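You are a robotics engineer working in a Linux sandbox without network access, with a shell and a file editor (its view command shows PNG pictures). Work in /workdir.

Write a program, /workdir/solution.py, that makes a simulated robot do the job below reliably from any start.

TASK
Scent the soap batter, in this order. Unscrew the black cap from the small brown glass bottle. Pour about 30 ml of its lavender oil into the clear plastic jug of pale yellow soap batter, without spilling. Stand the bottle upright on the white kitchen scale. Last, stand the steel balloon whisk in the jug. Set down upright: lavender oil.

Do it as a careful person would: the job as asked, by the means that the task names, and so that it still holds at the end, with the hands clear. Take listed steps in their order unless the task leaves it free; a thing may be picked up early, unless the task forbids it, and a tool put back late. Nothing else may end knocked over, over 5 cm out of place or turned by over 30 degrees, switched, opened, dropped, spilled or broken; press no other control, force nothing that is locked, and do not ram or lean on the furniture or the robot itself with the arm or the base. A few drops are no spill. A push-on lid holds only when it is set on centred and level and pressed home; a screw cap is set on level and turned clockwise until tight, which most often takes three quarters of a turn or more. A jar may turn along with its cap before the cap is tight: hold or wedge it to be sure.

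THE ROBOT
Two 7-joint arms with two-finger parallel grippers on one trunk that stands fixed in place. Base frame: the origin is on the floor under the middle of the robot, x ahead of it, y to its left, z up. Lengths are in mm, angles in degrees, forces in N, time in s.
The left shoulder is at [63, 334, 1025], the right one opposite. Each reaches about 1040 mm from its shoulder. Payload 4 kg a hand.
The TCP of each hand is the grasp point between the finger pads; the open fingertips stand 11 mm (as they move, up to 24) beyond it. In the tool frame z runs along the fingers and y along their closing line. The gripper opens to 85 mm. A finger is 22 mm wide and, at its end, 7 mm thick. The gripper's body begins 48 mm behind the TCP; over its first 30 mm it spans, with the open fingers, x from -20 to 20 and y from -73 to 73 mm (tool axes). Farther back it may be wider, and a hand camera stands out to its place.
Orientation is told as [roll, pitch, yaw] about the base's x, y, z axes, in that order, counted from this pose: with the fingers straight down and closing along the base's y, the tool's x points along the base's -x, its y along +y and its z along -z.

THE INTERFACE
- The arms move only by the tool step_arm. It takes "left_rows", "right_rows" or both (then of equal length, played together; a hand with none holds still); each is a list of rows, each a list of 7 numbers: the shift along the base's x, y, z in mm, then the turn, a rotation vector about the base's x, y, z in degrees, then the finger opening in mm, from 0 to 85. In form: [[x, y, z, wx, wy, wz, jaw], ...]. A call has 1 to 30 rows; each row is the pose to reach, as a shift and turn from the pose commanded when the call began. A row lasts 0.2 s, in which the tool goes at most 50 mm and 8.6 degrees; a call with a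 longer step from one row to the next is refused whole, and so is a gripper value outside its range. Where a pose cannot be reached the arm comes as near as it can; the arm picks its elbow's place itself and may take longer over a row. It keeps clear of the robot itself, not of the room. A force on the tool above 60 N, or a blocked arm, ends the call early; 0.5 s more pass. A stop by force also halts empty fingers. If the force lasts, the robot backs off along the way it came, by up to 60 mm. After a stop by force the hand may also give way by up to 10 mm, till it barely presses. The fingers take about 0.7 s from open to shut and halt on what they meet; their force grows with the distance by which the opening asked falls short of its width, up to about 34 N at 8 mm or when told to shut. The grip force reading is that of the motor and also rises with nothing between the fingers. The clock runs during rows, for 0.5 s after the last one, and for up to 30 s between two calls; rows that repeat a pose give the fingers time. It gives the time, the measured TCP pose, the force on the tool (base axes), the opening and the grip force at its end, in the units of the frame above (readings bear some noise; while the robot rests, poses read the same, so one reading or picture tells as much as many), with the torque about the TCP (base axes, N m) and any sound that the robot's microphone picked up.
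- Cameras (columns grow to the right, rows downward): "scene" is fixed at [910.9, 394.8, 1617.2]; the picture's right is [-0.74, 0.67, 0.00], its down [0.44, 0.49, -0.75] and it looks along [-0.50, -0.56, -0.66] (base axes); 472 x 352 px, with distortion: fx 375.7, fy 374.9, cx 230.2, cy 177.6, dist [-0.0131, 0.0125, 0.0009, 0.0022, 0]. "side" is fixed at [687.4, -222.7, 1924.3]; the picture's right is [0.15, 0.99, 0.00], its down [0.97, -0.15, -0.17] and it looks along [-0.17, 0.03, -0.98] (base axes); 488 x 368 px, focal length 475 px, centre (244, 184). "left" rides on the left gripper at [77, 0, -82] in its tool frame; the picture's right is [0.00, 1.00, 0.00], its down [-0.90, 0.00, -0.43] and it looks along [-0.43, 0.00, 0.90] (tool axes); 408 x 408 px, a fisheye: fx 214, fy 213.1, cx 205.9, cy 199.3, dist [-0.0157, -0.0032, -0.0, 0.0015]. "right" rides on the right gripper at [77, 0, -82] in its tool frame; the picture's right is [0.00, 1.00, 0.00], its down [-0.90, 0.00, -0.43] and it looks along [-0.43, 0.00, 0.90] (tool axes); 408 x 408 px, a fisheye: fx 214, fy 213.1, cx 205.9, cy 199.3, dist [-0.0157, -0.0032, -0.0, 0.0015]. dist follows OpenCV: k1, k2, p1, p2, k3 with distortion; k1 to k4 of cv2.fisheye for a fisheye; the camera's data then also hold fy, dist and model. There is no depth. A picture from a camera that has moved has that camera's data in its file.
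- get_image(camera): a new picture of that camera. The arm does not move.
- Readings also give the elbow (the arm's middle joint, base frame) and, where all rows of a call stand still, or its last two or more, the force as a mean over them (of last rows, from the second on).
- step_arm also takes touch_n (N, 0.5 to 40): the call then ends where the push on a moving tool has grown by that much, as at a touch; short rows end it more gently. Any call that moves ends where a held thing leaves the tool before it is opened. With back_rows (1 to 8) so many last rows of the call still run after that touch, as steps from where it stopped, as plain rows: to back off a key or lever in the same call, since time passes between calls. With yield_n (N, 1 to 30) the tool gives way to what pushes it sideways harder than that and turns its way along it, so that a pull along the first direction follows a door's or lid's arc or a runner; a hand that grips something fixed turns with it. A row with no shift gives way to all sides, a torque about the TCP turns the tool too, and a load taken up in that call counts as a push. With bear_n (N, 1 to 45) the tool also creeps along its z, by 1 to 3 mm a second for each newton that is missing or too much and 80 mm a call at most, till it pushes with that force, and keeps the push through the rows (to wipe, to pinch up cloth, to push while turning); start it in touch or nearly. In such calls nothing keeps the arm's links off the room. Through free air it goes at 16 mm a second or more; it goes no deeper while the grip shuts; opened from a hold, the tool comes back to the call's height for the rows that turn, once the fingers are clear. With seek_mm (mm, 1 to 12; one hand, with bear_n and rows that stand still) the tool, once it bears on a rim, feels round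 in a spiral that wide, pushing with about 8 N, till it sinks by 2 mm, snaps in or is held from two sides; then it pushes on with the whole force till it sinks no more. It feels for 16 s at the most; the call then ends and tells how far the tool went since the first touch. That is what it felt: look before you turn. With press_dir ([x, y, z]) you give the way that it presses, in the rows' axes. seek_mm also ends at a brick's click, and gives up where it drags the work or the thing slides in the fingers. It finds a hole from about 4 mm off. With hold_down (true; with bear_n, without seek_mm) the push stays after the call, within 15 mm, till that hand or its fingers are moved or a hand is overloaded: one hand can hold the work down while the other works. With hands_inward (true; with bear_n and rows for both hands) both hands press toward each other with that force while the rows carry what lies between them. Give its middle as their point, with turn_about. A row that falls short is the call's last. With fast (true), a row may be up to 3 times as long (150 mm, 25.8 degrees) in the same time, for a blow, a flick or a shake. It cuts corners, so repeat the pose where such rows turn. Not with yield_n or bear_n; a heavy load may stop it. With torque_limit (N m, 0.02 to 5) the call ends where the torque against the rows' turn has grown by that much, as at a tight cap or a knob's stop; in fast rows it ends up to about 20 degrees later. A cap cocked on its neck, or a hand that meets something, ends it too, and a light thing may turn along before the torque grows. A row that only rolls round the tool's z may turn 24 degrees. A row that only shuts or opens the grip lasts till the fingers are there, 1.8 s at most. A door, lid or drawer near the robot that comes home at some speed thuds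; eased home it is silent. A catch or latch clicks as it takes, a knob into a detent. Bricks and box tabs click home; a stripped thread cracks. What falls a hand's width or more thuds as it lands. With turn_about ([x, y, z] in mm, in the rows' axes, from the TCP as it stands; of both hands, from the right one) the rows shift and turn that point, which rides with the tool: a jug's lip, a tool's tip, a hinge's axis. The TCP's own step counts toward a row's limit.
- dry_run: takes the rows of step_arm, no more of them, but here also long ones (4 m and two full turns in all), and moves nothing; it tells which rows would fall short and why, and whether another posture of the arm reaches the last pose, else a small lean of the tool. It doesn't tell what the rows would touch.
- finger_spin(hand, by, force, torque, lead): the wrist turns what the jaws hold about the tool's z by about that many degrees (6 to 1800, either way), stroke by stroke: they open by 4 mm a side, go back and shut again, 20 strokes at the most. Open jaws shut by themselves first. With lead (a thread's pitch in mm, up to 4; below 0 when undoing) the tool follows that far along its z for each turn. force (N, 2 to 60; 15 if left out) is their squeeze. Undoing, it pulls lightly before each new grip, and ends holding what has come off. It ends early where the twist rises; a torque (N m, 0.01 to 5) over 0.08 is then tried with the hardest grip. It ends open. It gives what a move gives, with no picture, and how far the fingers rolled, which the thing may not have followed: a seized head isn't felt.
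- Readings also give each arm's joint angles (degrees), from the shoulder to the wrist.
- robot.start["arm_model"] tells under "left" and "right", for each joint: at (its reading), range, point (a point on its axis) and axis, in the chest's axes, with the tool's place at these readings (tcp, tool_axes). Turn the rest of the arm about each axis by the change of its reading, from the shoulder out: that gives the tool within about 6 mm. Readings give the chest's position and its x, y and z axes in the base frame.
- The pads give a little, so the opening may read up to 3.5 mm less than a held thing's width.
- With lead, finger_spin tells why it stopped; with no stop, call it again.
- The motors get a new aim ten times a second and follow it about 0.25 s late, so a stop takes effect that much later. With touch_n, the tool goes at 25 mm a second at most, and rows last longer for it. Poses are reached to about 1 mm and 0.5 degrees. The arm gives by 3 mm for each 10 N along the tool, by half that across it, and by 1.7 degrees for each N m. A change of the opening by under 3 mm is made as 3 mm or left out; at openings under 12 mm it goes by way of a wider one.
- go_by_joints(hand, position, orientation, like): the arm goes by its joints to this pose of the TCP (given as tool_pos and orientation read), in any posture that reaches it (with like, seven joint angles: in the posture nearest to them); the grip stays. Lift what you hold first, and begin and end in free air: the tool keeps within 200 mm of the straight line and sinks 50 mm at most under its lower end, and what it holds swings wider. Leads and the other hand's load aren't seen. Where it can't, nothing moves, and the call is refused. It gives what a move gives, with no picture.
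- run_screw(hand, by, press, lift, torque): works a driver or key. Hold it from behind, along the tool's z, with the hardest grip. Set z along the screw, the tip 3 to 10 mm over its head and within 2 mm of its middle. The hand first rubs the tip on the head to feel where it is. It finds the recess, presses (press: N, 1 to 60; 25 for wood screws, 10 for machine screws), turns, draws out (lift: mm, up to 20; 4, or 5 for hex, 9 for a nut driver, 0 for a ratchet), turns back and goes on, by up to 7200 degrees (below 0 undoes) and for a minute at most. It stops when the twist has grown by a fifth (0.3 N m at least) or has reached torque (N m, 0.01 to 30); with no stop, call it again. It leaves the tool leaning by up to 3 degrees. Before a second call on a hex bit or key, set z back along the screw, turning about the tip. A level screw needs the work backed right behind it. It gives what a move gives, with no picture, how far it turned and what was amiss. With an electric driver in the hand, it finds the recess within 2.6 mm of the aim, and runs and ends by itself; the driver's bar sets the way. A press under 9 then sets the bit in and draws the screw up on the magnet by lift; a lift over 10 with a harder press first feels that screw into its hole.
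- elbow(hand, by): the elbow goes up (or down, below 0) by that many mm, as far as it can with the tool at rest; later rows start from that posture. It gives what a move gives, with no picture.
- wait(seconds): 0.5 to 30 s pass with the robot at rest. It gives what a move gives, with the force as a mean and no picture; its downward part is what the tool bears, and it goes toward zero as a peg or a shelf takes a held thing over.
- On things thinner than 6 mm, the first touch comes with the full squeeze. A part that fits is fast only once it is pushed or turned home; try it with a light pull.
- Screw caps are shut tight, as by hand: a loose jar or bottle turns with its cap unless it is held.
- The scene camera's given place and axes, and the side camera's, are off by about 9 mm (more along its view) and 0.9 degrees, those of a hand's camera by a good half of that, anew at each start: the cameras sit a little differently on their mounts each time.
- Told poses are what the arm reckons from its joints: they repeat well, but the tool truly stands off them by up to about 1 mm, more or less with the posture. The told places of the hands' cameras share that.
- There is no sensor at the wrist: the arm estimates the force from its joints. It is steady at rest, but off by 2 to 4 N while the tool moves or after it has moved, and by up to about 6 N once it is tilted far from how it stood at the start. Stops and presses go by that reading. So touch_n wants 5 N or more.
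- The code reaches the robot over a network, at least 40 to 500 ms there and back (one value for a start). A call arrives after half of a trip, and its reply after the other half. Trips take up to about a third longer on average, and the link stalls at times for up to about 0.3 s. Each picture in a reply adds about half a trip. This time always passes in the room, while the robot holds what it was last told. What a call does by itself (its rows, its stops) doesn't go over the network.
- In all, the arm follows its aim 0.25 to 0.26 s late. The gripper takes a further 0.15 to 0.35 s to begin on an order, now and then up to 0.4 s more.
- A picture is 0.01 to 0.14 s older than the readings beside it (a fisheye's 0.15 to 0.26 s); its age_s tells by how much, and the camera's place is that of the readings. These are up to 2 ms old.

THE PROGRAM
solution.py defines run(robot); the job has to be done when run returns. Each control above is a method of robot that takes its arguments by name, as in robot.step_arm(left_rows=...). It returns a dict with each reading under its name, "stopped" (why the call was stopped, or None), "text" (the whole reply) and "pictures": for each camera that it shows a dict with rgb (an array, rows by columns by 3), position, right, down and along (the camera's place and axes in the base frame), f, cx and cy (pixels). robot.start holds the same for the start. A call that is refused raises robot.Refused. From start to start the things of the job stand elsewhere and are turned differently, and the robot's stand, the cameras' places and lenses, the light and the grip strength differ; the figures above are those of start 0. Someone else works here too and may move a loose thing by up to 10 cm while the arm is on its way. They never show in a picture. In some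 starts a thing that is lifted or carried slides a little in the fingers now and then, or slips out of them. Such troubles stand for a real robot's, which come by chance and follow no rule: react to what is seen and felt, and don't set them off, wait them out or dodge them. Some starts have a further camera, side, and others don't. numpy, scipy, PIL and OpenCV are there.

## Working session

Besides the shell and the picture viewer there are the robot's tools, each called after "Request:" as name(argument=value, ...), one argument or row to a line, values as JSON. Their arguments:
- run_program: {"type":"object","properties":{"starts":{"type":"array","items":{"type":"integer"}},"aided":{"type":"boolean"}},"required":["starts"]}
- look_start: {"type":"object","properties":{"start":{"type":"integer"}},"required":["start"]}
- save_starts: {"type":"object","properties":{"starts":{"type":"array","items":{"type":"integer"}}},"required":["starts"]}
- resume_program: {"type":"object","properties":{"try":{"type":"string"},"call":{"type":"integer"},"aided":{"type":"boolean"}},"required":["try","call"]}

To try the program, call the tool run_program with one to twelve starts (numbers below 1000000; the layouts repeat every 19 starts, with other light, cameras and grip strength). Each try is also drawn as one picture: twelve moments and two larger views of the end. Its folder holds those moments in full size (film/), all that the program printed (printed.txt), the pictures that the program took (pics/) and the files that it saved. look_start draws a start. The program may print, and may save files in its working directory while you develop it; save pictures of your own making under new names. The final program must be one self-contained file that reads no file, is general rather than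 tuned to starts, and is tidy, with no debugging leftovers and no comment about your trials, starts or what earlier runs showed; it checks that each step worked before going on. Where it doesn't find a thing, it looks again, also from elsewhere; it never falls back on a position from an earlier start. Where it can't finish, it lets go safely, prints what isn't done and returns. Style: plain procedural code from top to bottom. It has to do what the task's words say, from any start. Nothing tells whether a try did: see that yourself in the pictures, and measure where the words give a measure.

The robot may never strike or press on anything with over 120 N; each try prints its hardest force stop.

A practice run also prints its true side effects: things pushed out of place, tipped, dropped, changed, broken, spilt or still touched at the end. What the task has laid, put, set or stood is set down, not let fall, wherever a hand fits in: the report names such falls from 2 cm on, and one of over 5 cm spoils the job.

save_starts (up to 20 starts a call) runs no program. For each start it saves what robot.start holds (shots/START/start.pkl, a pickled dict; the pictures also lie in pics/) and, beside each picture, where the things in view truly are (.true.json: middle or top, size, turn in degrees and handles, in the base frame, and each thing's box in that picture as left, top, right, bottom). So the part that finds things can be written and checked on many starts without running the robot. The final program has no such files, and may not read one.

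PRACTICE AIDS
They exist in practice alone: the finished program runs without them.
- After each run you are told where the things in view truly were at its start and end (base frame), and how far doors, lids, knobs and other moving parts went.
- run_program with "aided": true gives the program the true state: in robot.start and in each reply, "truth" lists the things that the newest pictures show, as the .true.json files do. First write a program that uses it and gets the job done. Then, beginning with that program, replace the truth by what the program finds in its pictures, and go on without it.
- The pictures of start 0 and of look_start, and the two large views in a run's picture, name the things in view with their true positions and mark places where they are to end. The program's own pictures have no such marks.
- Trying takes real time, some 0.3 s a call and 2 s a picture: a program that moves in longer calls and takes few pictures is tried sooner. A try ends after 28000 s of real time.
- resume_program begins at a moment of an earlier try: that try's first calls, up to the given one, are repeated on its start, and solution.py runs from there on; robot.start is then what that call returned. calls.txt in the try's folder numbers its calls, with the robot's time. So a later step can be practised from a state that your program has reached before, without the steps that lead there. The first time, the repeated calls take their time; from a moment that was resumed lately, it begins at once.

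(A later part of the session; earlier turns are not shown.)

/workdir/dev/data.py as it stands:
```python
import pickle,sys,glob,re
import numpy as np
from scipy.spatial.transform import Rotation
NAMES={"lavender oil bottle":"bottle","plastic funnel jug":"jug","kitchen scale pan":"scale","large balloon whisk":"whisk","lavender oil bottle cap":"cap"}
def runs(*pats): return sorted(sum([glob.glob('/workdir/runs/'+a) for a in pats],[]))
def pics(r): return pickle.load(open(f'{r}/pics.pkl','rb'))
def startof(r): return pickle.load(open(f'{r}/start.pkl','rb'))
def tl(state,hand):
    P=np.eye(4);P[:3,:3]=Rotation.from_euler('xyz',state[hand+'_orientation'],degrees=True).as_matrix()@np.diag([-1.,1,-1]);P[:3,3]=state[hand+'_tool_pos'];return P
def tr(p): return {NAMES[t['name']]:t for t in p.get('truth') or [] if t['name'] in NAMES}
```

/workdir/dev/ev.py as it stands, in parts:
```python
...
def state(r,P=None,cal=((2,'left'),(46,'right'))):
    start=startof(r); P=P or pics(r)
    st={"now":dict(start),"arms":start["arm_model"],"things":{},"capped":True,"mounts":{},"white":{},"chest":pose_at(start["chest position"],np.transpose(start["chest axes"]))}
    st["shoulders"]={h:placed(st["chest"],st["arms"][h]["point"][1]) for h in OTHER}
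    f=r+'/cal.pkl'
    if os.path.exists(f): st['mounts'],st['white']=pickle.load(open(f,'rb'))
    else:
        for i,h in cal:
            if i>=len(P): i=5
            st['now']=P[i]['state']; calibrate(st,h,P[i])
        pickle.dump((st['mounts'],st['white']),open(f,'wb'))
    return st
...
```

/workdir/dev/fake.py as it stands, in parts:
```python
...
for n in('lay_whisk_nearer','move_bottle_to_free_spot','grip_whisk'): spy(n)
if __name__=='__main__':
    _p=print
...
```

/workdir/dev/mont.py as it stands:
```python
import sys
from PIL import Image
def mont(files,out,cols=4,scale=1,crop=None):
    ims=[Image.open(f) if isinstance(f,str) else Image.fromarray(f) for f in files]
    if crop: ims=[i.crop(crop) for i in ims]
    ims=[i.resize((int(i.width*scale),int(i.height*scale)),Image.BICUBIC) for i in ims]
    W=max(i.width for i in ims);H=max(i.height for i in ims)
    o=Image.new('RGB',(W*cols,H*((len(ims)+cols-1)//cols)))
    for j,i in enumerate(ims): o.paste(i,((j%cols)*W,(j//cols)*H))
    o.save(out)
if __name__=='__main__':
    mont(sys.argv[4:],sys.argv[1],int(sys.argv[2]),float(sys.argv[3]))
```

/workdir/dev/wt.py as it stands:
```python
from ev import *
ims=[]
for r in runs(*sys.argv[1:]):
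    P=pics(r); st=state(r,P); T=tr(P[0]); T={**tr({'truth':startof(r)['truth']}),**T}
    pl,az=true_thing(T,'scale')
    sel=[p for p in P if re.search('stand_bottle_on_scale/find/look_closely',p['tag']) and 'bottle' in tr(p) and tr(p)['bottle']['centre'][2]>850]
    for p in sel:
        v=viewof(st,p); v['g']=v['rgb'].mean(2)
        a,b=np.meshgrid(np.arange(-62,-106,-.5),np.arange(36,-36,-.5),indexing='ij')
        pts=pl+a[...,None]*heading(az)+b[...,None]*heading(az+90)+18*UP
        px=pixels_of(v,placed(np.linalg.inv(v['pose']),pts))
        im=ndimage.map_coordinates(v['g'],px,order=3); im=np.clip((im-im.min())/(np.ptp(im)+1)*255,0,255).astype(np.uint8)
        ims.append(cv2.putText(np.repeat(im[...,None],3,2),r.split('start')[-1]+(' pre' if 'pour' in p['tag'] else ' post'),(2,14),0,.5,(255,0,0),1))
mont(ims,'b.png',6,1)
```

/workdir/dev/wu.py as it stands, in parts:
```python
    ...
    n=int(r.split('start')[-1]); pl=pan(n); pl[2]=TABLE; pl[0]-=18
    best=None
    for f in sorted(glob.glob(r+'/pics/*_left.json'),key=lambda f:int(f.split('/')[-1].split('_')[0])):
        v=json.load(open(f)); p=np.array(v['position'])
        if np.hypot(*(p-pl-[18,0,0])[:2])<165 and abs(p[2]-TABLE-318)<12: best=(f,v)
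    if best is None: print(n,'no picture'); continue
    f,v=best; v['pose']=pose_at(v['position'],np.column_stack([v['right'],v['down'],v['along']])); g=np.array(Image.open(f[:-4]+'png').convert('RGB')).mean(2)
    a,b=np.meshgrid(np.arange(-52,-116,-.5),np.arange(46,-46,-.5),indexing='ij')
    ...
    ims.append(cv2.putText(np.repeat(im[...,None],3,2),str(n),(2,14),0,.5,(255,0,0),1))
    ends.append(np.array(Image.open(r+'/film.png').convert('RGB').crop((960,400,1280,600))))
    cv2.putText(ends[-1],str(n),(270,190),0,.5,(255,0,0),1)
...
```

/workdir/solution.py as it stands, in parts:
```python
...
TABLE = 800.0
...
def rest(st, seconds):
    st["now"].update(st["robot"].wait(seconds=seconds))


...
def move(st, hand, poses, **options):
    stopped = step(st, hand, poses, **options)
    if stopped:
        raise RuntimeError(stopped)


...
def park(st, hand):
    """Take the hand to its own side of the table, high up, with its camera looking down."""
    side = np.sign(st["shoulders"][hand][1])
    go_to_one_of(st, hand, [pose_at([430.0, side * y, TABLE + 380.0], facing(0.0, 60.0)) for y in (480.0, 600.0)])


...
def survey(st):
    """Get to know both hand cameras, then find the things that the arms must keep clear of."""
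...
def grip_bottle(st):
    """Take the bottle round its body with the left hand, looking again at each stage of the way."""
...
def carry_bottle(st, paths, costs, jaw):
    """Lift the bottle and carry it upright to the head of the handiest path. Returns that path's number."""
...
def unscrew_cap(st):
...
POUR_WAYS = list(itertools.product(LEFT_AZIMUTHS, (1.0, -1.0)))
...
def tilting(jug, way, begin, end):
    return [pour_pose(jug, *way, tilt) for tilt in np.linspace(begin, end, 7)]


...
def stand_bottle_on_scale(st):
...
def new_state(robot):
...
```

Request:
run_program(
  starts=[100,101,102,103,104,106,107,108,109],
  aided=true,
)

```text
start 100: the program ran to its end; ended at 205 s after 109 calls; force stops 0; side effects: none; picture: runs/018_start100/film.png
truly, at the start (base frame, mm): lavender oil bottle middle [339.0, 11.0, 842.0], turned 3.0 degrees; plastic funnel jug middle [431.0, -323.0, 860.0], turned 62.0 degrees; kitchen scale pan top [448.0, 180.0, 818.0], turned -90.0 degrees; large balloon whisk middle [730.0, -142.0, 817.0], turned 137.0 degrees; lavender oil bottle cap middle [339.0, 11.0, 880.0], turned 3.0 degrees; kitchen scale tare button middle [344.0, 125.0, 819.0], slid to -0.0 (shut 0.0, open 2.0); kitchen scale middle [430.0, 180.0, 809.0], turned -90.0 degrees; steel measuring tablespoon middle [592.0, 139.0, 804.0], turned -82.0 degrees; alcohol spray bottle trigger middle [760.0, 230.0, 980.0], turned to -0.0 degrees (shut 0.0, open 20.0)
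truly, at the end (base frame, mm): lavender oil bottle middle [448.0, 185.0, 860.0], turned 32.0 degrees; plastic funnel jug middle [431.0, -323.0, 860.0], turned 62.0 degrees; kitchen scale pan top [448.0, 180.0, 818.0], turned -90.0 degrees; large balloon whisk middle [730.0, -142.0, 817.0], turned 137.0 degrees; kitchen scale middle [430.0, 180.0, 809.0], turned -90.0 degrees; kitchen scale tare button middle [344.0, 125.0, 819.0], slid to -0.0 (shut 0.0, open 2.0); steel measuring tablespoon middle [592.0, 139.0, 804.0], turned -82.0 degrees; alcohol spray bottle trigger middle [760.0, 230.0, 980.0], turned to -0.0 degrees (shut 0.0, open 20.0); alcohol spray bottle middle [760.0, 200.0, 912.0], turned -90.0 degrees
truly, parts that move: kitchen scale tare button slides from 0 (shut) to 2 (open) mm: -0 at the start, -0 to -0 on the way, -0 at the end; alcohol spray bottle trigger turns from 0 (shut) to 20 (open) degrees: -0 at the start, -0 to -0 on the way, -0 at the end; turbo button slides from 0 (shut) to 2 (open) mm: -0 at the start, -0 to -0 on the way, -0 at the end; blend button slides from 0 (shut) to 2 (open) mm: -0 at the start, -0 to -0 on the way, -0 at the end

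start 101: the program ran to its end; ended at 222 s after 108 calls; force stops 0; side effects: none; picture: runs/018_start101/film.png
truly, at the start (base frame, mm): lavender oil bottle middle [521.0, -143.0, 842.0], turned 81.0 degrees; plastic funnel jug middle [457.0, -327.0, 860.0], turned -71.0 degrees; kitchen scale pan top [498.0, 180.0, 818.0], turned -90.0 degrees; large balloon whisk middle [775.0, -210.0, 817.0], turned 96.0 degrees; lavender oil bottle cap middle [521.0, -143.0, 880.0], turned 81.0 degrees; kitchen scale tare button middle [394.0, 125.0, 819.0], slid to -0.0 (shut 0.0, open 2.0)
truly, at the end (base frame, mm): lavender oil bottle middle [497.0, 183.0, 860.0], turned 91.0 degrees; plastic funnel jug middle [457.0, -327.0, 860.0], turned -71.0 degrees; kitchen scale pan top [498.0, 180.0, 818.0], turned -90.0 degrees; large balloon whisk middle [775.0, -210.0, 817.0], turned 96.0 degrees; kitchen scale middle [480.0, 180.0, 809.0], turned -90.0 degrees; kitchen scale tare button middle [394.0, 125.0, 819.0], slid to -0.0 (shut 0.0, open 2.0); steel measuring tablespoon middle [642.0, 139.0, 804.0], turned -82.0 degrees; alcohol spray bottle trigger middle [810.0, 230.0, 980.0], turned to -0.0 degrees (shut 0.0, open 20.0); alcohol spray bottle middle [810.0, 200.0, 912.0], turned -90.0 degrees
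truly, parts that move: kitchen scale tare button slides from 0 (shut) to 2 (open) mm: -0 at the start, -0 to -0 on the way, -0 at the end; alcohol spray bottle trigger turns from 0 (shut) to 20 (open) degrees: -0 at the start, -0 to -0 on the way, -0 at the end; turbo button slides from 0 (shut) to 2 (open) mm: -0 at the start, -0 to -0 on the way, -0 at the end; blend button slides from 0 (shut) to 2 (open) mm: -0 at the start, -0 to -0 on the way, -0 at the end; mixing disc turns from 0 (shut) to 360 (open) degrees: 0 at the start, 0 to 0 on the way, 0 at the end

start 102: the program ran to its end; ended at 232 s after 111 calls; force stops 0; side effects: none; picture: runs/018_start102/film.png
truly, at the start (base frame, mm): lavender oil bottle middle [570.0, 3.0, 842.0], turned 37.0 degrees; plastic funnel jug middle [395.0, -403.0, 860.0], turned -79.0 degrees; kitchen scale pan top [498.0, 130.0, 818.0], turned -90.0 degrees; large balloon whisk middle [851.0, -382.0, 817.0], turned -97.0 degrees; kitchen scale tare button middle [394.0, 75.0, 819.0], slid to -0.0 (shut 0.0, open 2.0); lavender oil bottle cap middle [570.0, 3.0, 880.0], turned 37.0 degrees; kitchen scale middle [480.0, 130.0, 809.0], turned -90.0 degrees; steel measuring tablespoon middle [642.0, 89.0, 804.0], turned -82.0 degrees
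truly, at the end (base frame, mm): lavender oil bottle middle [500.0, 133.0, 860.0], turned 36.0 degrees; plastic funnel jug middle [395.0, -403.0, 860.0], turned -79.0 degrees; kitchen scale pan top [498.0, 130.0, 818.0], turned -90.0 degrees; large balloon whisk middle [851.0, -381.0, 817.0], turned -97.0 degrees; kitchen scale middle [480.0, 130.0, 809.0], turned -90.0 degrees; kitchen scale tare button middle [394.0, 75.0, 819.0], slid to -0.0 (shut 0.0, open 2.0); steel measuring tablespoon middle [642.0, 89.0, 804.0], turned -82.0 degrees; alcohol spray bottle trigger middle [810.0, 180.0, 980.0], turned to -0.0 degrees (shut 0.0, open 20.0); alcohol spray bottle middle [810.0, 150.0, 912.0], turned -90.0 degrees; lavender oil bottle cap middle [646.0, -89.0, 808.0], turned 5.0 degrees
truly, parts that move: kitchen scale tare button slides from 0 (shut) to 2 (open) mm: -0 at the start, -0 to -0 on the way, -0 at the end; alcohol spray bottle trigger turns from 0 (shut) to 20 (open) degrees: -0 at the start, -0 to -0 on the way, -0 at the end; turbo button slides from 0 (shut) to 2 (open) mm: -0 at the start, -0 to -0 on the way, -0 at the end; blend button slides from 0 (shut) to 2 (open) mm: -0 at the start, -0 to -0 on the way, -0 at the end

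start 103: the program ran to its end; ended at 234 s after 114 calls; force stops 0; side effects: none; picture: runs/018_start103/film.png
truly, at the start (base frame, mm): lavender oil bottle middle [348.0, 35.0, 842.0], turned -4.0 degrees; plastic funnel jug middle [457.0, -378.0, 860.0], turned -16.0 degrees; kitchen scale pan top [498.0, 180.0, 818.0], turned -90.0 degrees; large balloon whisk middle [727.0, -246.0, 817.0], turned -166.0 degrees; lavender oil bottle cap middle [348.0, 35.0, 880.0], turned -4.0 degrees; kitchen scale tare button middle [394.0, 125.0, 819.0], slid to -0.0 (shut 0.0, open 2.0); kitchen scale middle [480.0, 180.0, 809.0], turned -90.0 degrees
truly, at the end (base frame, mm): lavender oil bottle middle [496.0, 186.0, 860.0], turned 25.0 degrees; plastic funnel jug middle [457.0, -378.0, 860.0], turned -16.0 degrees; kitchen scale pan top [498.0, 180.0, 818.0], turned -90.0 degrees; large balloon whisk middle [727.0, -246.0, 817.0], turned -166.0 degrees; kitchen scale middle [480.0, 180.0, 809.0], turned -90.0 degrees; kitchen scale tare button middle [394.0, 125.0, 819.0], slid to -0.0 (shut 0.0, open 2.0); steel measuring tablespoon middle [642.0, 139.0, 804.0], turned -82.0 degrees; alcohol spray bottle trigger middle [810.0, 231.0, 980.0], turned to -0.0 degrees (shut 0.0, open 20.0); alcohol spray bottle middle [810.0, 200.0, 912.0], turned -90.0 degrees; lavender oil bottle cap middle [544.0, -37.0, 807.0], turned -79.0 degrees
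truly, parts that move: kitchen scale tare button slides from 0 (shut) to 2 (open) mm: -0 at the start, -0 to -0 on the way, -0 at the end; alcohol spray bottle trigger turns from 0 (shut) to 20 (open) degrees: -0 at the start, -0 to -0 on the way, -0 at the end; turbo button slides from 0 (shut) to 2 (open) mm: -0 at the start, -0 to -0 on the way, -0 at the end; blend button slides from 0 (shut) to 2 (open) mm: -0 at the start, -0 to -0 on the way, -0 at the end

start 104: the program ran to its end; ended at 249 s after 108 calls; force stops 0; side effects: none; picture: runs/018_start104/film.png
truly, at the start (base frame, mm): lavender oil bottle middle [623.0, -58.0, 842.0], turned 111.0 degrees; plastic funnel jug middle [452.0, -29.0, 860.0], turned -124.0 degrees; kitchen scale pan top [548.0, 180.0, 818.0], turned -90.0 degrees; large balloon whisk middle [820.0, -192.0, 817.0], turned 90.0 degrees; lavender oil bottle cap middle [623.0, -58.0, 880.0], turned 111.0 degrees; kitchen scale tare button middle [444.0, 125.0, 819.0], slid to -0.0 (shut 0.0, open 2.0); kitchen scale middle [530.0, 180.0, 809.0], turned -90.0 degrees
truly, at the end (base frame, mm): lavender oil bottle middle [547.0, 183.0, 860.0], turned 121.0 degrees; plastic funnel jug middle [452.0, -29.0, 860.0], turned -124.0 degrees; kitchen scale pan top [548.0, 180.0, 818.0], turned -90.0 degrees; large balloon whisk middle [820.0, -192.0, 817.0], turned 90.0 degrees; kitchen scale middle [530.0, 180.0, 809.0], turned -90.0 degrees; kitchen scale tare button middle [444.0, 125.0, 819.0], slid to -0.0 (shut 0.0, open 2.0); steel measuring tablespoon middle [692.0, 139.0, 804.0], turned -82.0 degrees; alcohol spray bottle trigger middle [860.0, 231.0, 980.0], turned to -0.0 degrees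 (shut 0.0, open 20.0); alcohol spray bottle middle [860.0, 200.0, 912.0], turned -90.0 degrees
truly, parts that move: kitchen scale tare button slides from 0 (shut) to 2 (open) mm: -0 at the start, -0 to -0 on the way, -0 at the end; alcohol spray bottle trigger turns from 0 (shut) to 20 (open) degrees: -0 at the start, -0 to -0 on the way, -0 at the end; turbo button slides from 0 (shut) to 2 (open) mm: -0 at the start, -0 to -0 on the way, -0 at the end; blend button slides from 0 (shut) to 2 (open) mm: -0 at the start, -0 to -0 on the way, -0 at the end

start 106: the program ran to its end; ended at 232 s after 108 calls; force stops 0; side effects: none; picture: runs/018_start106/film.png
truly, at the start (base frame, mm): lavender oil bottle middle [549.0, -87.0, 842.0], turned -42.0 degrees; plastic funnel jug middle [429.0, -420.0, 860.0], turned -172.0 degrees; kitchen scale pan top [498.0, 130.0, 818.0], turned -90.0 degrees; large balloon whisk middle [712.0, -174.0, 817.0], turned 82.0 degrees; kitchen scale tare button middle [394.0, 75.0, 819.0], slid to -0.0 (shut 0.0, open 2.0); lavender oil bottle cap middle [549.0, -87.0, 880.0], turned -42.0 degrees; kitchen scale middle [480.0, 130.0, 809.0], turned -90.0 degrees; steel measuring tablespoon middle [642.0, 89.0, 804.0], turned -82.0 degrees
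truly, at the end (base frame, mm): lavender oil bottle middle [497.0, 135.0, 860.0], turned -43.0 degrees; plastic funnel jug middle [429.0, -420.0, 860.0], turned -172.0 degrees; kitchen scale pan top [498.0, 130.0, 818.0], turned -90.0 degrees; large balloon whisk middle [712.0, -174.0, 817.0], turned 82.0 degrees; kitchen scale middle [480.0, 130.0, 809.0], turned -90.0 degrees; kitchen scale tare button middle [394.0, 75.0, 819.0], slid to -0.0 (shut 0.0, open 2.0); steel measuring tablespoon middle [642.0, 89.0, 804.0], turned -82.0 degrees; alcohol spray bottle trigger middle [810.0, 180.0, 980.0], turned to -0.0 degrees (shut 0.0, open 20.0); alcohol spray bottle middle [810.0, 150.0, 912.0], turned -90.0 degrees
truly, parts that move: kitchen scale tare button slides from 0 (shut) to 2 (open) mm: -0 at the start, -0 to -0 on the way, -0 at the end; alcohol spray bottle trigger turns from 0 (shut) to 20 (open) degrees: -0 at the start, -0 to -0 on the way, -0 at the end; turbo button slides from 0 (shut) to 2 (open) mm: -0 at the start, -0 to -0 on the way, -0 at the end; blend button slides from 0 (shut) to 2 (open) mm: -0 at the start, -0 to -0 on the way, -0 at the end

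start 107: the program ran to its end; ended at 226 s after 108 calls; force stops 0; side effects: none; picture: runs/018_start107/film.png
truly, at the start (base frame, mm): lavender oil bottle middle [521.0, -202.0, 842.0], turned -18.0 degrees; plastic funnel jug middle [491.0, -399.0, 860.0], turned 45.0 degrees; kitchen scale pan top [498.0, 180.0, 818.0], turned -90.0 degrees; large balloon whisk middle [774.0, -142.0, 817.0], turned -21.0 degrees; lavender oil bottle cap middle [521.0, -202.0, 880.0], turned -18.0 degrees; steel measuring tablespoon middle [642.0, 139.0, 804.0], turned -82.0 degrees; kitchen scale middle [480.0, 180.0, 809.0], turned -90.0 degrees; kitchen scale tare button middle [394.0, 125.0, 819.0], slid to -0.0 (shut 0.0, open 2.0); alcohol spray bottle trigger middle [810.0, 230.0, 980.0], turned to -0.0 degrees (shut 0.0, open 20.0); alcohol spray bottle middle [810.0, 200.0, 912.0], turned -90.0 degrees
truly, at the end (base frame, mm): lavender oil bottle middle [495.0, 181.0, 860.0], turned -9.0 degrees; plastic funnel jug middle [491.0, -399.0, 860.0], turned 45.0 degrees; kitchen scale pan top [498.0, 180.0, 818.0], turned -90.0 degrees; large balloon whisk middle [774.0, -142.0, 817.0], turned -21.0 degrees; kitchen scale middle [480.0, 180.0, 809.0], turned -90.0 degrees; kitchen scale tare button middle [394.0, 125.0, 819.0], slid to -0.0 (shut 0.0, open 2.0); steel measuring tablespoon middle [642.0, 139.0, 804.0], turned -82.0 degrees; alcohol spray bottle trigger middle [810.0, 230.0, 980.0], turned to -0.0 degrees (shut 0.0, open 20.0); alcohol spray bottle middle [810.0, 200.0, 912.0], turned -90.0 degrees
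truly, parts that move: kitchen scale tare button slides from 0 (shut) to 2 (open) mm: -0 at the start, -0 to -0 on the way, -0 at the end; alcohol spray bottle trigger turns from 0 (shut) to 20 (open) degrees: -0 at the start, -0 to -0 on the way, -0 at the end; turbo button slides from 0 (shut) to 2 (open) mm: -0 at the start, -0 to -0 on the way, -0 at the end; blend button slides from 0 (shut) to 2 (open) mm: -0 at the start, -0 to -0 on the way, -0 at the end; mixing disc turns from 0 (shut) to 360 (open) degrees: 0 at the start, 0 to 0 on the way, 0 at the end

start 108: the program ran to its end; ended at 231 s after 109 calls; force stops 0; side effects: none; picture: runs/018_start108/film.png
truly, at the start (base frame, mm): lavender oil bottle middle [462.0, -13.0, 842.0], turned 34.0 degrees; plastic funnel jug middle [469.0, -189.0, 860.0], turned -102.0 degrees; kitchen scale pan top [548.0, 230.0, 818.0], turned -90.0 degrees; large balloon whisk middle [809.0, -104.0, 817.0], turned -168.0 degrees; lavender oil bottle cap middle [462.0, -13.0, 880.0], turned 34.0 degrees; kitchen scale tare button middle [444.0, 175.0, 819.0], slid to -0.0 (shut 0.0, open 2.0); kitchen scale middle [530.0, 230.0, 809.0], turned -90.0 degrees
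truly, at the end (base frame, mm): lavender oil bottle middle [548.0, 232.0, 860.0], turned 54.0 degrees; plastic funnel jug middle [469.0, -189.0, 860.0], turned -102.0 degrees; kitchen scale pan top [548.0, 230.0, 818.0], turned -90.0 degrees; large balloon whisk middle [809.0, -104.0, 817.0], turned -168.0 degrees; kitchen scale middle [530.0, 230.0, 809.0], turned -90.0 degrees; kitchen scale tare button middle [444.0, 175.0, 819.0], slid to -0.0 (shut 0.0, open 2.0); steel measuring tablespoon middle [692.0, 189.0, 804.0], turned -82.0 degrees; alcohol spray bottle trigger middle [860.0, 280.0, 980.0], turned to -0.0 degrees (shut 0.0, open 20.0); alcohol spray bottle middle [860.0, 250.0, 912.0], turned -90.0 degrees
truly, parts that move: kitchen scale tare button slides from 0 (shut) to 2 (open) mm: -0 at the start, -0 to -0 on the way, -0 at the end; alcohol spray bottle trigger turns from 0 (shut) to 20 (open) degrees: -0 at the start, -0 to -0 on the way, -0 at the end; turbo button slides from 0 (shut) to 2 (open) mm: -0 at the start, -0 to -0 on the way, -0 at the end; blend button slides from 0 (shut) to 2 (open) mm: -0 at the start, -0 to -0 on the way, -0 at the end

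start 109: the program ran to its end; ended at 200 s after 108 calls; force stops 0; side effects: none; picture: runs/018_start109/film.png
truly, at the start (base frame, mm): lavender oil bottle middle [482.0, -57.0, 842.0], turned 20.0 degrees; plastic funnel jug middle [396.0, -223.0, 860.0], turned 68.0 degrees; kitchen scale pan top [448.0, 180.0, 818.0], turned -90.0 degrees; large balloon whisk middle [723.0, -166.0, 817.0], turned 90.0 degrees; lavender oil bottle cap middle [482.0, -57.0, 880.0], turned 20.0 degrees; kitchen scale tare button middle [344.0, 125.0, 819.0], slid to -0.0 (shut 0.0, open 2.0); kitchen scale middle [430.0, 180.0, 809.0], turned -90.0 degrees; steel measuring tablespoon middle [592.0, 139.0, 804.0], turned -82.0 degrees
truly, at the end (base frame, mm): lavender oil bottle middle [448.0, 181.0, 860.0], turned 17.0 degrees; plastic funnel jug middle [396.0, -223.0, 860.0], turned 68.0 degrees; kitchen scale pan top [448.0, 180.0, 818.0], turned -90.0 degrees; large balloon whisk middle [723.0, -166.0, 817.0], turned 90.0 degrees; kitchen scale middle [430.0, 180.0, 809.0], turned -90.0 degrees; kitchen scale tare button middle [344.0, 125.0, 819.0], slid to -0.0 (shut 0.0, open 2.0); steel measuring tablespoon middle [592.0, 139.0, 804.0], turned -82.0 degrees; alcohol spray bottle trigger middle [760.0, 231.0, 980.0], turned to -0.0 degrees (shut 0.0, open 20.0); alcohol spray bottle middle [760.0, 200.0, 912.0], turned -90.0 degrees
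truly, parts that move: kitchen scale tare button slides from 0 (shut) to 2 (open) mm: -0 at the start, -0 to -0 on the way, -0 at the end; alcohol spray bottle trigger turns from 0 (shut) to 20 (open) degrees: -0 at the start, -0 to -0 on the way, -0 at the end; turbo button slides from 0 (shut) to 2 (open) mm: -0 at the start, -0 to -0 on the way, -0 at the end; blend button slides from 0 (shut) to 2 (open) mm: -0 at the start, -0 to -0 on the way, -0 at the end
```

```bash
cd /workdir && cp dev/final_v1.py solution.py && cd dev && python wu.py '018_*'
```

```text
(no output)
```

View /workdir/dev/b.png

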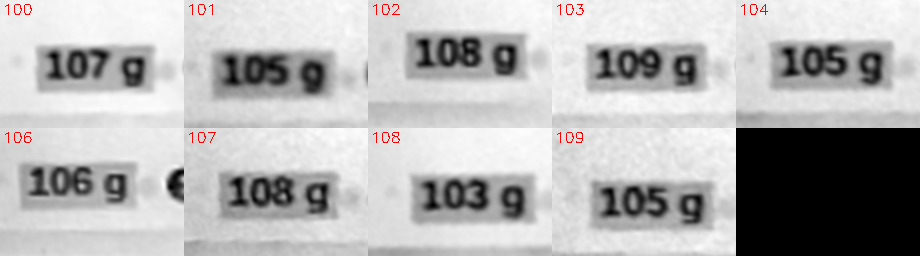

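```bash
cd /workdir/dev && cat > on.py <<'EOF'
# the pour's picture pairs in runs of the plain program
from ev import *
import json,glob
from PIL import Image
def pairs(r):
    C=[l.split() for l in open(r+'/calls.txt') if l[0].isdigit()]
    fs=sorted(glob.glob(r+'/pics/*_left.json'),key=lambda f:int(f.split('/')[-1].split('_')[0]))
    V=[json.load(open(f)) for f in fs]; out=[]; i=0
    while i<len(fs)-1:
        if np.linalg.norm(np.subtract(V[i]['position'],V[i+1]['position']))<1.0 and abs(V[i]['right'][2])>.6:
            out.append((fs[i][:-4]+'png',fs[i+1][:-4]+'png',V[i])); i+=2
        else: i+=1
    return out
if __name__=='__main__':
    ims=[]
    for r in runs(*sys.argv[1:]):
        P=pairs(r); print(r[-12:],len(P),'last looked tilt',48+1.75*len(P))
        for k in range(len(P)-6,len(P)):
            im=np.vstack([np.array(Image.open(f).convert('RGB'))[95:215,105:305] for f in P[k][:2]])
            ims.append(cv2.putText(im.copy(),'%s %.2f'%(r[-3:],48+1.75*(k+1)),(2,12),0,.45,(255,0,0),1))
    mont(ims,'a.png',6,1.3)
EOF
python on.py '017_*' 2>&1 | head -5; python on.py '017_start10[6-9]'; python on.py '017_start10[036]'
```

```text
017_start100 16 last looked tilt 76.0
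017_start101 17 last looked tilt 77.75
017_start102 15 last looked tilt 74.25
017_start103 14 last looked tilt 72.5
017_start104 17 last looked tilt 77.75
017_start106 18 last looked tilt 79.5
017_start107 16 last looked tilt 76.0
017_start108 18 last looked tilt 79.5
017_start109 16 last looked tilt 76.0
017_start100 16 last looked tilt 76.0
017_start103 14 last looked tilt 72.5
017_start106 18 last looked tilt 79.5
```

View /workdir/dev/a.png

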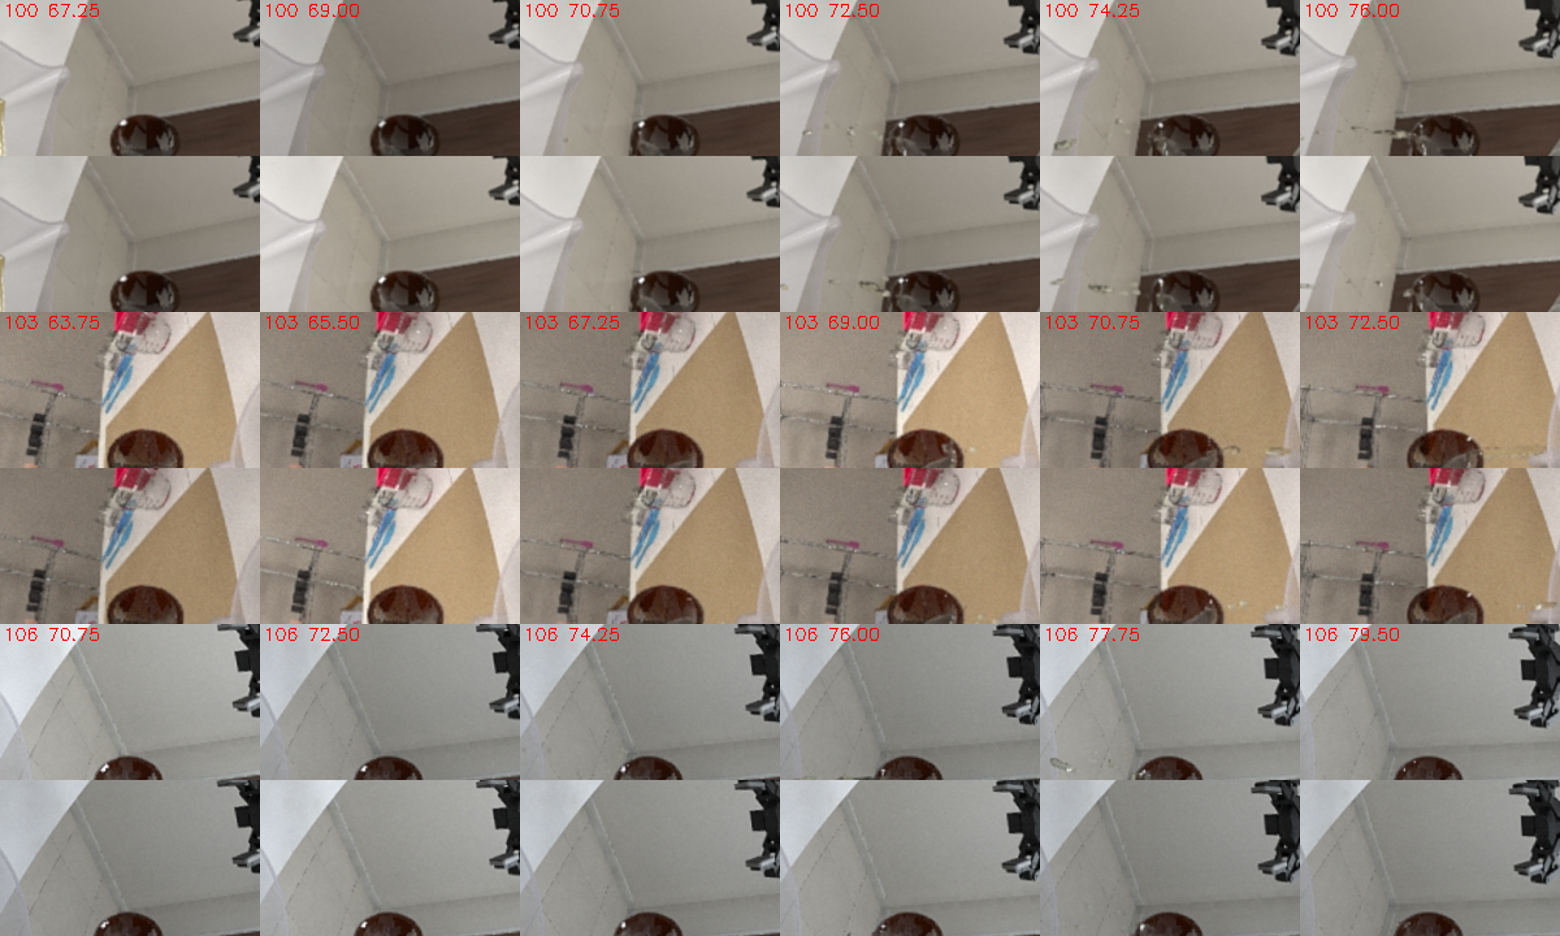

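```bash
cd /workdir/dev && cat weights.py | head -30; for r in ../runs/01[3-6]_*; do echo $(basename $r) $(grep '^flow' $r/printed.txt | sed 's/\(-9 \)\{8\}/../') $(grep -h '^FIRST_TILT' $r/solution.py | cut -d= -f2); done; python - <<'EOF'
import glob,sys
sys.argv=['x']
from on import *
for r in runs('017_*'):
    P=pairs(r)
    if not P: continue
    C=[l.split() for l in open(r+'/calls.txt') if l[0].isdigit()]
    w=[i for i,c in enumerate(C) if c[3]=='wait'][0]; n=0
    while C[w-1-n][3]=='step_arm': n+=1
    print(r[-3:],'latched',48+1.75*len(P),'final',48+1.75*(len(P)+n),'times',[C[w-1-k][1] for k in range(n+8)][::-1])
EOF
python wt.py '013_*' '014_*'
```

```text
import pickle,sys,glob,re
sys.path.insert(0,'/workdir/dev')
from mont import mont
from cam0 import *
ims=[]
for r in sorted(sum([glob.glob('runs/'+a) for a in sys.argv[1:]],[])):
    P=pickle.load(open(f'{r}/pics.pkl','rb'))
    m=re.search(r'final tilt ([\d.]+)',open(r+'/printed.txt').read())
    row=[]
    for i,p in enumerate(P):
        if '_read_scale' in p['tag']:
            d=p.get('display')
            if d is None:
                t=[t for q in P for t in q['truth'] if t['name']=='kitchen scale pan'][0]; d=np.array(t['top'])+[-102,0,0]
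            row.append(rect(p,d,[0,-1,0],[-1,0,0],(-55,55),(-30,30),.6))
    if len(row)==2:
        im=np.vstack([np.full((20,row[0].shape[1],3),255,np.uint8)]+row); cv2.putText(im,r.split('start')[1]+' '+(m.group(1)[:5] if m else ''),(3,15),0,.55,(200,0,0),1); ims.append(im)
mont(ims,'dev/a.png',6,1)
013_start27 flow ..-9 -9 -9 -9 -4 9 9 8 9 2 9 -2 -4 -3 to 92.0 48.0, 104.0, 2.0
013_start32 flow ..-9 -9 -7 -9 9 9 9 9 9 9 9 9 9 to 90.0 48.0, 104.0, 2.0
014_start33 flow ..-9 -9 -9 4 9 9 9 9 9 8 8 7 to 88.0 48.0, 104.0, 2.0
014_start35 flow -9 -9 -9 -2 -4 6 -9 -9 -9 -9 -9 -9 9 6 9 9 9 9 9 8 9 to 90.0 48.0, 104.0, 2.0
014_start36 flow to 48.0 48.0, 104.0, 2.0
014_start37 flow ..-9 -9 -2 -7 9 8 6 9 8 8 9 9 6 to 90.0 48.0, 104.0, 2.0
014_start38 flow ..-9 -9 -9 9 9 9 9 9 9 9 0 9 to 88.0 48.0, 104.0, 2.0
014_start39 flow ..-9 -9 -9 9 9 9 9 9 8 9 9 9 to 88.0 48.0, 104.0, 2.0
014_start40 flow -9 -6 ..9 -9 9 9 9 9 9 9 9 9 9 to 90.0 48.0, 104.0, 2.0
014_start41 flow ..-9 -9 -9 -9 4 9 9 7 9 8 9 8 9 to 90.0 48.0, 104.0, 2.0
014_start42 flow ..-9 -9 -9 -9 -9 8 9 9 9 9 9 9 7 3 to 92.0 48.0, 104.0, 2.0
014_start43 flow ..-9 -9 -9 -9 6 8 9 9 7 9 9 9 9 to 90.0 48.0, 104.0, 2.0
014_start44 flow ..-9 -9 -9 -9 -9 8 5 -2 1 6 -8 -1 -5 -8 -9 -2 -9 -9 -9 -9 to 104.0 48.0, 104.0, 2.0
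014_start45 flow ..-9 -9 -9 -9 9 9 9 9 9 9 9 9 9 to 90.0 48.0, 104.0, 2.0
015_start36 flow -9 -2 ..-9 -9 -9 8 5 9 9 9 9 9 9 9 9 9 to 90.0 48.0, 104.0, 1.75
015_start44 flow ..-9 -9 -9 -9 -9 -9 5 6 -3 8 4 2 9 9 9 9 9 to 91.75 48.0, 104.0, 1.75
015_start45 flow ..-9 -9 -9 -9 -9 9 9 9 9 9 9 9 9 9 9 9 to 90.0 48.0, 104.0, 1.75
015_start46 flow ..-9 -9 -9 -9 -9 -9 4 9 9 9 9 9 9 9 9 9 9 to 91.75 48.0, 104.0, 1.75
015_start47 flow -9 -9 9 7 -9 -2 -9 -8 -4 -9 -9 -9 -9 5 9 9 9 9 9 9 9 9 9 9 to 90.0 48.0, 104.0, 1.75
015_start48 flow to 48.0 48.0, 104.0, 1.75
015_start49 flow ..-9 -9 -9 -9 -9 9 9 9 9 9 9 9 9 9 9 9 to 90.0 48.0, 104.0, 1.75
015_start50 flow ..-9 -9 -9 -8 8 9 9 9 9 9 9 9 9 9 9 to 88.25 48.0, 104.0, 1.75
015_start53 flow ..-9 -9 -9 -9 -9 -9 -9 9 9 9 9 9 9 9 9 9 9 9 to 93.5 48.0, 104.0, 1.75
015_start57 flow ..-9 -9 -9 -9 -9 9 9 9 9 9 9 9 9 9 9 9 to 90.0 48.0, 104.0, 1.75
016_start48 flow ..-9 -9 -9 -9 -9 3 -9 9 8 9 9 9 9 9 9 9 9 9 to 93.5 48.0, 104.0, 1.75
016_start53 flow ..-9 -9 -9 6 -9 -9 -9 9 9 -3 4 8 9 9 9 9 9 9 to 93.5 48.0, 104.0, 1.75
016_start58 flow ..-9 -9 -9 -9 -9 -9 9 9 7 9 9 9 9 9 9 9 9 to 91.75 48.0, 104.0, 1.75
016_start59 flow -9 -9 -9 -3 ..-9 -9 9 9 9 9 9 9 9 9 9 9 9 to 91.75 48.0, 104.0, 1.75
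100 latched 76.0 final 88.25 times ['214.9', '215.1', '216.2', '216.3', '216.4', '217.6', '217.6', '217.8', '218.9', '219.9', '220.9', '221.8', '222.8', '223.7', '224.7']
101 latched 77.75 final 90.0 times ['237.1', '237.5', '238.9', '239.2', '239.6', '241.1', '241.3', '241.7', '243.2', '244.3', '245.5', '246.7', '247.9', '249.0', '250.2']
102 latched 74.25 final 88.25 times ['253.9', '254.4', '255.8', '256.1', '256.6', '258.1', '258.4', '258.9', '260.5', '261.7', '262.9', '264.1', '265.3', '266.5', '267.7', '268.9']
103 latched 72.5 final 84.75 times ['256.2', '256.6', '258.0', '258.2', '258.6', '260.0', '260.2', '260.5', '261.9', '263.1', '264.3', '265.4', '266.5', '267.7', '268.8']
104 latched 77.75 final 91.75 times ['274.8', '275.7', '277.4', '277.9', '278.5', '280.3', '280.8', '281.4', '283.2', '284.5', '285.9', '287.2', '288.6', '289.9', '291.3', '292.7']
106 latched 79.5 final 93.5 times ['263.9', '264.5', '266.2', '266.5', '267.1', '268.8', '269.2', '269.9', '271.5', '272.9', '274.2', '275.5', '276.8', '278.0', '279.3', '280.6']
107 latched 76.0 final 88.25 times ['241.9', '242.3', '243.8', '244.1', '244.6', '246.0', '246.3', '246.8', '248.3', '249.5', '250.7', '251.8', '253.0', '254.2', '255.4']
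108 latched 79.5 final 93.5 times ['251.2', '251.7', '253.2', '253.5', '254.1', '255.6', '255.9', '256.4', '257.9', '259.1', '260.4', '261.6', '262.8', '264.0', '265.2', '266.4']
109 latched 76.0 final 90.0 times ['247.2', '247.3', '248.6', '248.7', '248.8', '250.0', '250.1', '250.2', '251.4', '252.3', '253.3', '254.2', '255.2', '256.2', '257.1', '258.1']
```

View /workdir/dev/b.png

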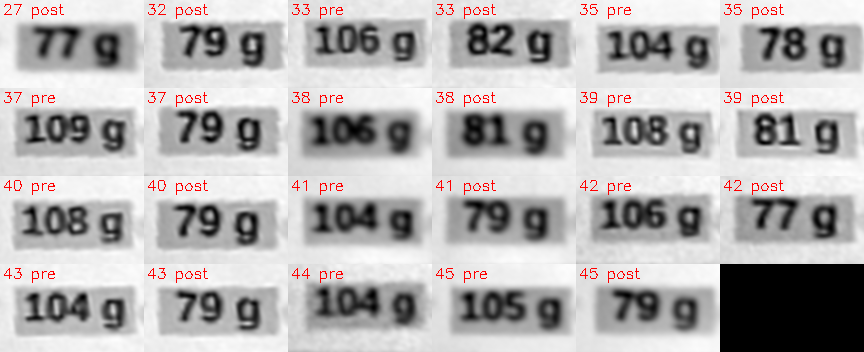

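```bash
cd /workdir && cat > dev/p5_density.py <<'EOF'


def run(robot):
    st = new_state(robot)
    survey(st); unscrew_cap(st); stand_bottle_on_scale(st); grip_bottle(st); park(st, "right")
    spot = np.array([560.0, -110.0, TABLE - 40.0])
    paths = [tilting(spot, way, 0.0, 116.0) for way in POUR_WAYS]
    way = POUR_WAYS[carry_bottle(st, paths, np.zeros(len(paths)), 40.0)]
    move(st, "left", tilting(spot, way, 0.0, 66.0), degrees=4.0)
    move(st, "left", tilting(spot, way, 66.0, 116.0), degrees=1.0)
    rest(st, 8.0)
    move(st, "left", tilting(spot, way, 116.0, 0.0), degrees=4.0)
    stand_bottle_on_scale(st)
EOF
cat dev/final_v1.py dev/p5_density.py > solution.py
```

```text
(no output)
```

Request:
run_program(
  starts=[100,107],
  aided=true,
)

```text
start 100: the program ran to its end; ended at 294 s after 149 calls; force stops 0; side effects: spilled 45 ml or g; something was spilt; picture: runs/019_start100/film.png
truly, at the start (base frame, mm): lavender oil bottle middle [339.0, 11.0, 842.0], turned 3.0 degrees; plastic funnel jug middle [431.0, -323.0, 860.0], turned 62.0 degrees; kitchen scale pan top [448.0, 180.0, 818.0], turned -90.0 degrees; large balloon whisk middle [730.0, -142.0, 817.0], turned 137.0 degrees; lavender oil bottle cap middle [339.0, 11.0, 880.0], turned 3.0 degrees; kitchen scale tare button middle [344.0, 125.0, 819.0], slid to -0.0 (shut 0.0, open 2.0); kitchen scale middle [430.0, 180.0, 809.0], turned -90.0 degrees; steel measuring tablespoon middle [592.0, 139.0, 804.0], turned -82.0 degrees; alcohol spray bottle trigger middle [760.0, 230.0, 980.0], turned to -0.0 degrees (shut 0.0, open 20.0)
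truly, at the end (base frame, mm): lavender oil bottle middle [448.0, 186.0, 860.0], turned 42.0 degrees; plastic funnel jug middle [431.0, -323.0, 860.0], turned 62.0 degrees; kitchen scale pan top [448.0, 180.0, 818.0], turned -90.0 degrees; large balloon whisk middle [730.0, -142.0, 817.0], turned 137.0 degrees; kitchen scale middle [430.0, 180.0, 809.0], turned -90.0 degrees; kitchen scale tare button middle [344.0, 125.0, 819.0], slid to -0.0 (shut 0.0, open 2.0); steel measuring tablespoon middle [592.0, 139.0, 804.0], turned -82.0 degrees; alcohol spray bottle trigger middle [760.0, 230.0, 980.0], turned to -0.0 degrees (shut 0.0, open 20.0); alcohol spray bottle middle [760.0, 200.0, 912.0], turned -90.0 degrees
truly, parts that move: kitchen scale tare button slides from 0 (shut) to 2 (open) mm: -0 at the start, -0 to -0 on the way, -0 at the end; alcohol spray bottle trigger turns from 0 (shut) to 20 (open) degrees: -0 at the start, -0 to -0 on the way, -0 at the end; turbo button slides from 0 (shut) to 2 (open) mm: -0 at the start, -0 to -0 on the way, -0 at the end; blend button slides from 0 (shut) to 2 (open) mm: -0 at the start, -0 to -0 on the way, -0 at the end

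start 107: the program ran to its end; ended at 327 s after 147 calls; force stops 0; side effects: spilled 45 ml or g; something was spilt; picture: runs/019_start107/film.png
truly, at the start (base frame, mm): lavender oil bottle middle [521.0, -202.0, 842.0], turned -18.0 degrees; plastic funnel jug middle [491.0, -399.0, 860.0], turned 45.0 degrees; kitchen scale pan top [498.0, 180.0, 818.0], turned -90.0 degrees; large balloon whisk middle [774.0, -142.0, 817.0], turned -21.0 degrees; lavender oil bottle cap middle [521.0, -202.0, 880.0], turned -18.0 degrees; steel measuring tablespoon middle [642.0, 139.0, 804.0], turned -82.0 degrees; kitchen scale middle [480.0, 180.0, 809.0], turned -90.0 degrees; kitchen scale tare button middle [394.0, 125.0, 819.0], slid to -0.0 (shut 0.0, open 2.0); alcohol spray bottle trigger middle [810.0, 230.0, 980.0], turned to -0.0 degrees (shut 0.0, open 20.0); alcohol spray bottle middle [810.0, 200.0, 912.0], turned -90.0 degrees
truly, at the end (base frame, mm): lavender oil bottle middle [494.0, 183.0, 860.0], turned -8.0 degrees; plastic funnel jug middle [491.0, -399.0, 860.0], turned 45.0 degrees; kitchen scale pan top [498.0, 180.0, 818.0], turned -90.0 degrees; large balloon whisk middle [774.0, -142.0, 817.0], turned -21.0 degrees; kitchen scale middle [480.0, 180.0, 809.0], turned -90.0 degrees; kitchen scale tare button middle [394.0, 125.0, 819.0], slid to -0.0 (shut 0.0, open 2.0); steel measuring tablespoon middle [642.0, 139.0, 804.0], turned -82.0 degrees; alcohol spray bottle trigger middle [810.0, 230.0, 980.0], turned to -0.0 degrees (shut 0.0, open 20.0); alcohol spray bottle middle [810.0, 200.0, 912.0], turned -90.0 degrees
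truly, parts that move: kitchen scale tare button slides from 0 (shut) to 2 (open) mm: -0 at the start, -0 to -0 on the way, -0 at the end; alcohol spray bottle trigger turns from 0 (shut) to 20 (open) degrees: -0 at the start, -0 to -0 on the way, -0 at the end; turbo button slides from 0 (shut) to 2 (open) mm: -0 at the start, -0 to -0 on the way, -0 at the end; blend button slides from 0 (shut) to 2 (open) mm: -0 at the start, -0 to -0 on the way, -0 at the end; mixing disc turns from 0 (shut) to 360 (open) degrees: 0 at the start, 0 to 0 on the way, 0 at the end
```

```bash
cd /workdir && cp dev/final_v1.py solution.py && cd dev && sed -e 's/    best=None/    best=[]/' -e 's/best=(f,v)/best.append((f,v))/' wu.py > /tmp/w.py && python - <<'EOF'
s=open('/tmp/w.py').read()
a,b=s.split("    f,v=best; ")
body,tail=b.split("    ends.append")
s=a+"    for f,v in best:\n        "+body.replace("\n    ","\n        ").rstrip(' ')+"    ends.append"+tail
open('wu2.py','w').write(s)
EOF
python wu2.py '019_*'
```

```text
(no output)
```

View /workdir/dev/b.png

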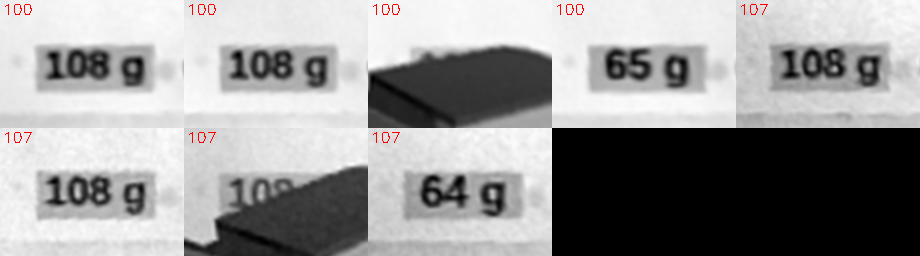

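```bash
cd /workdir && cat > dev/p5_density.py <<'EOF'


def run(robot):
    st = new_state(robot)
    survey(st); unscrew_cap(st)
    x = st["things"]["bottle"]["place"][0]
    last = min([(521, 90.0), (623, 93.5), (549, 98.0), (482, 116.0)], key=lambda c: abs(c[0] - x))[1]
    print("last", last)
    stand_bottle_on_scale(st); grip_bottle(st); park(st, "right")
    spot = np.array([600.0, -150.0, TABLE - 40.0])
    paths = [tilting(spot, way, 0.0, last) for way in POUR_WAYS]
    way = POUR_WAYS[carry_bottle(st, paths, np.zeros(len(paths)), 40.0)]
    move(st, "left", tilting(spot, way, 0.0, 66.0), degrees=4.0)
    move(st, "left", tilting(spot, way, 66.0, last), degrees=0.3)
    rest(st, 6.0)
    move(st, "left", tilting(spot, way, last, 0.0), degrees=4.0)
    stand_bottle_on_scale(st)
EOF
cat dev/final_v1.py dev/p5_density.py > solution.py
```

```text
(no output)
```

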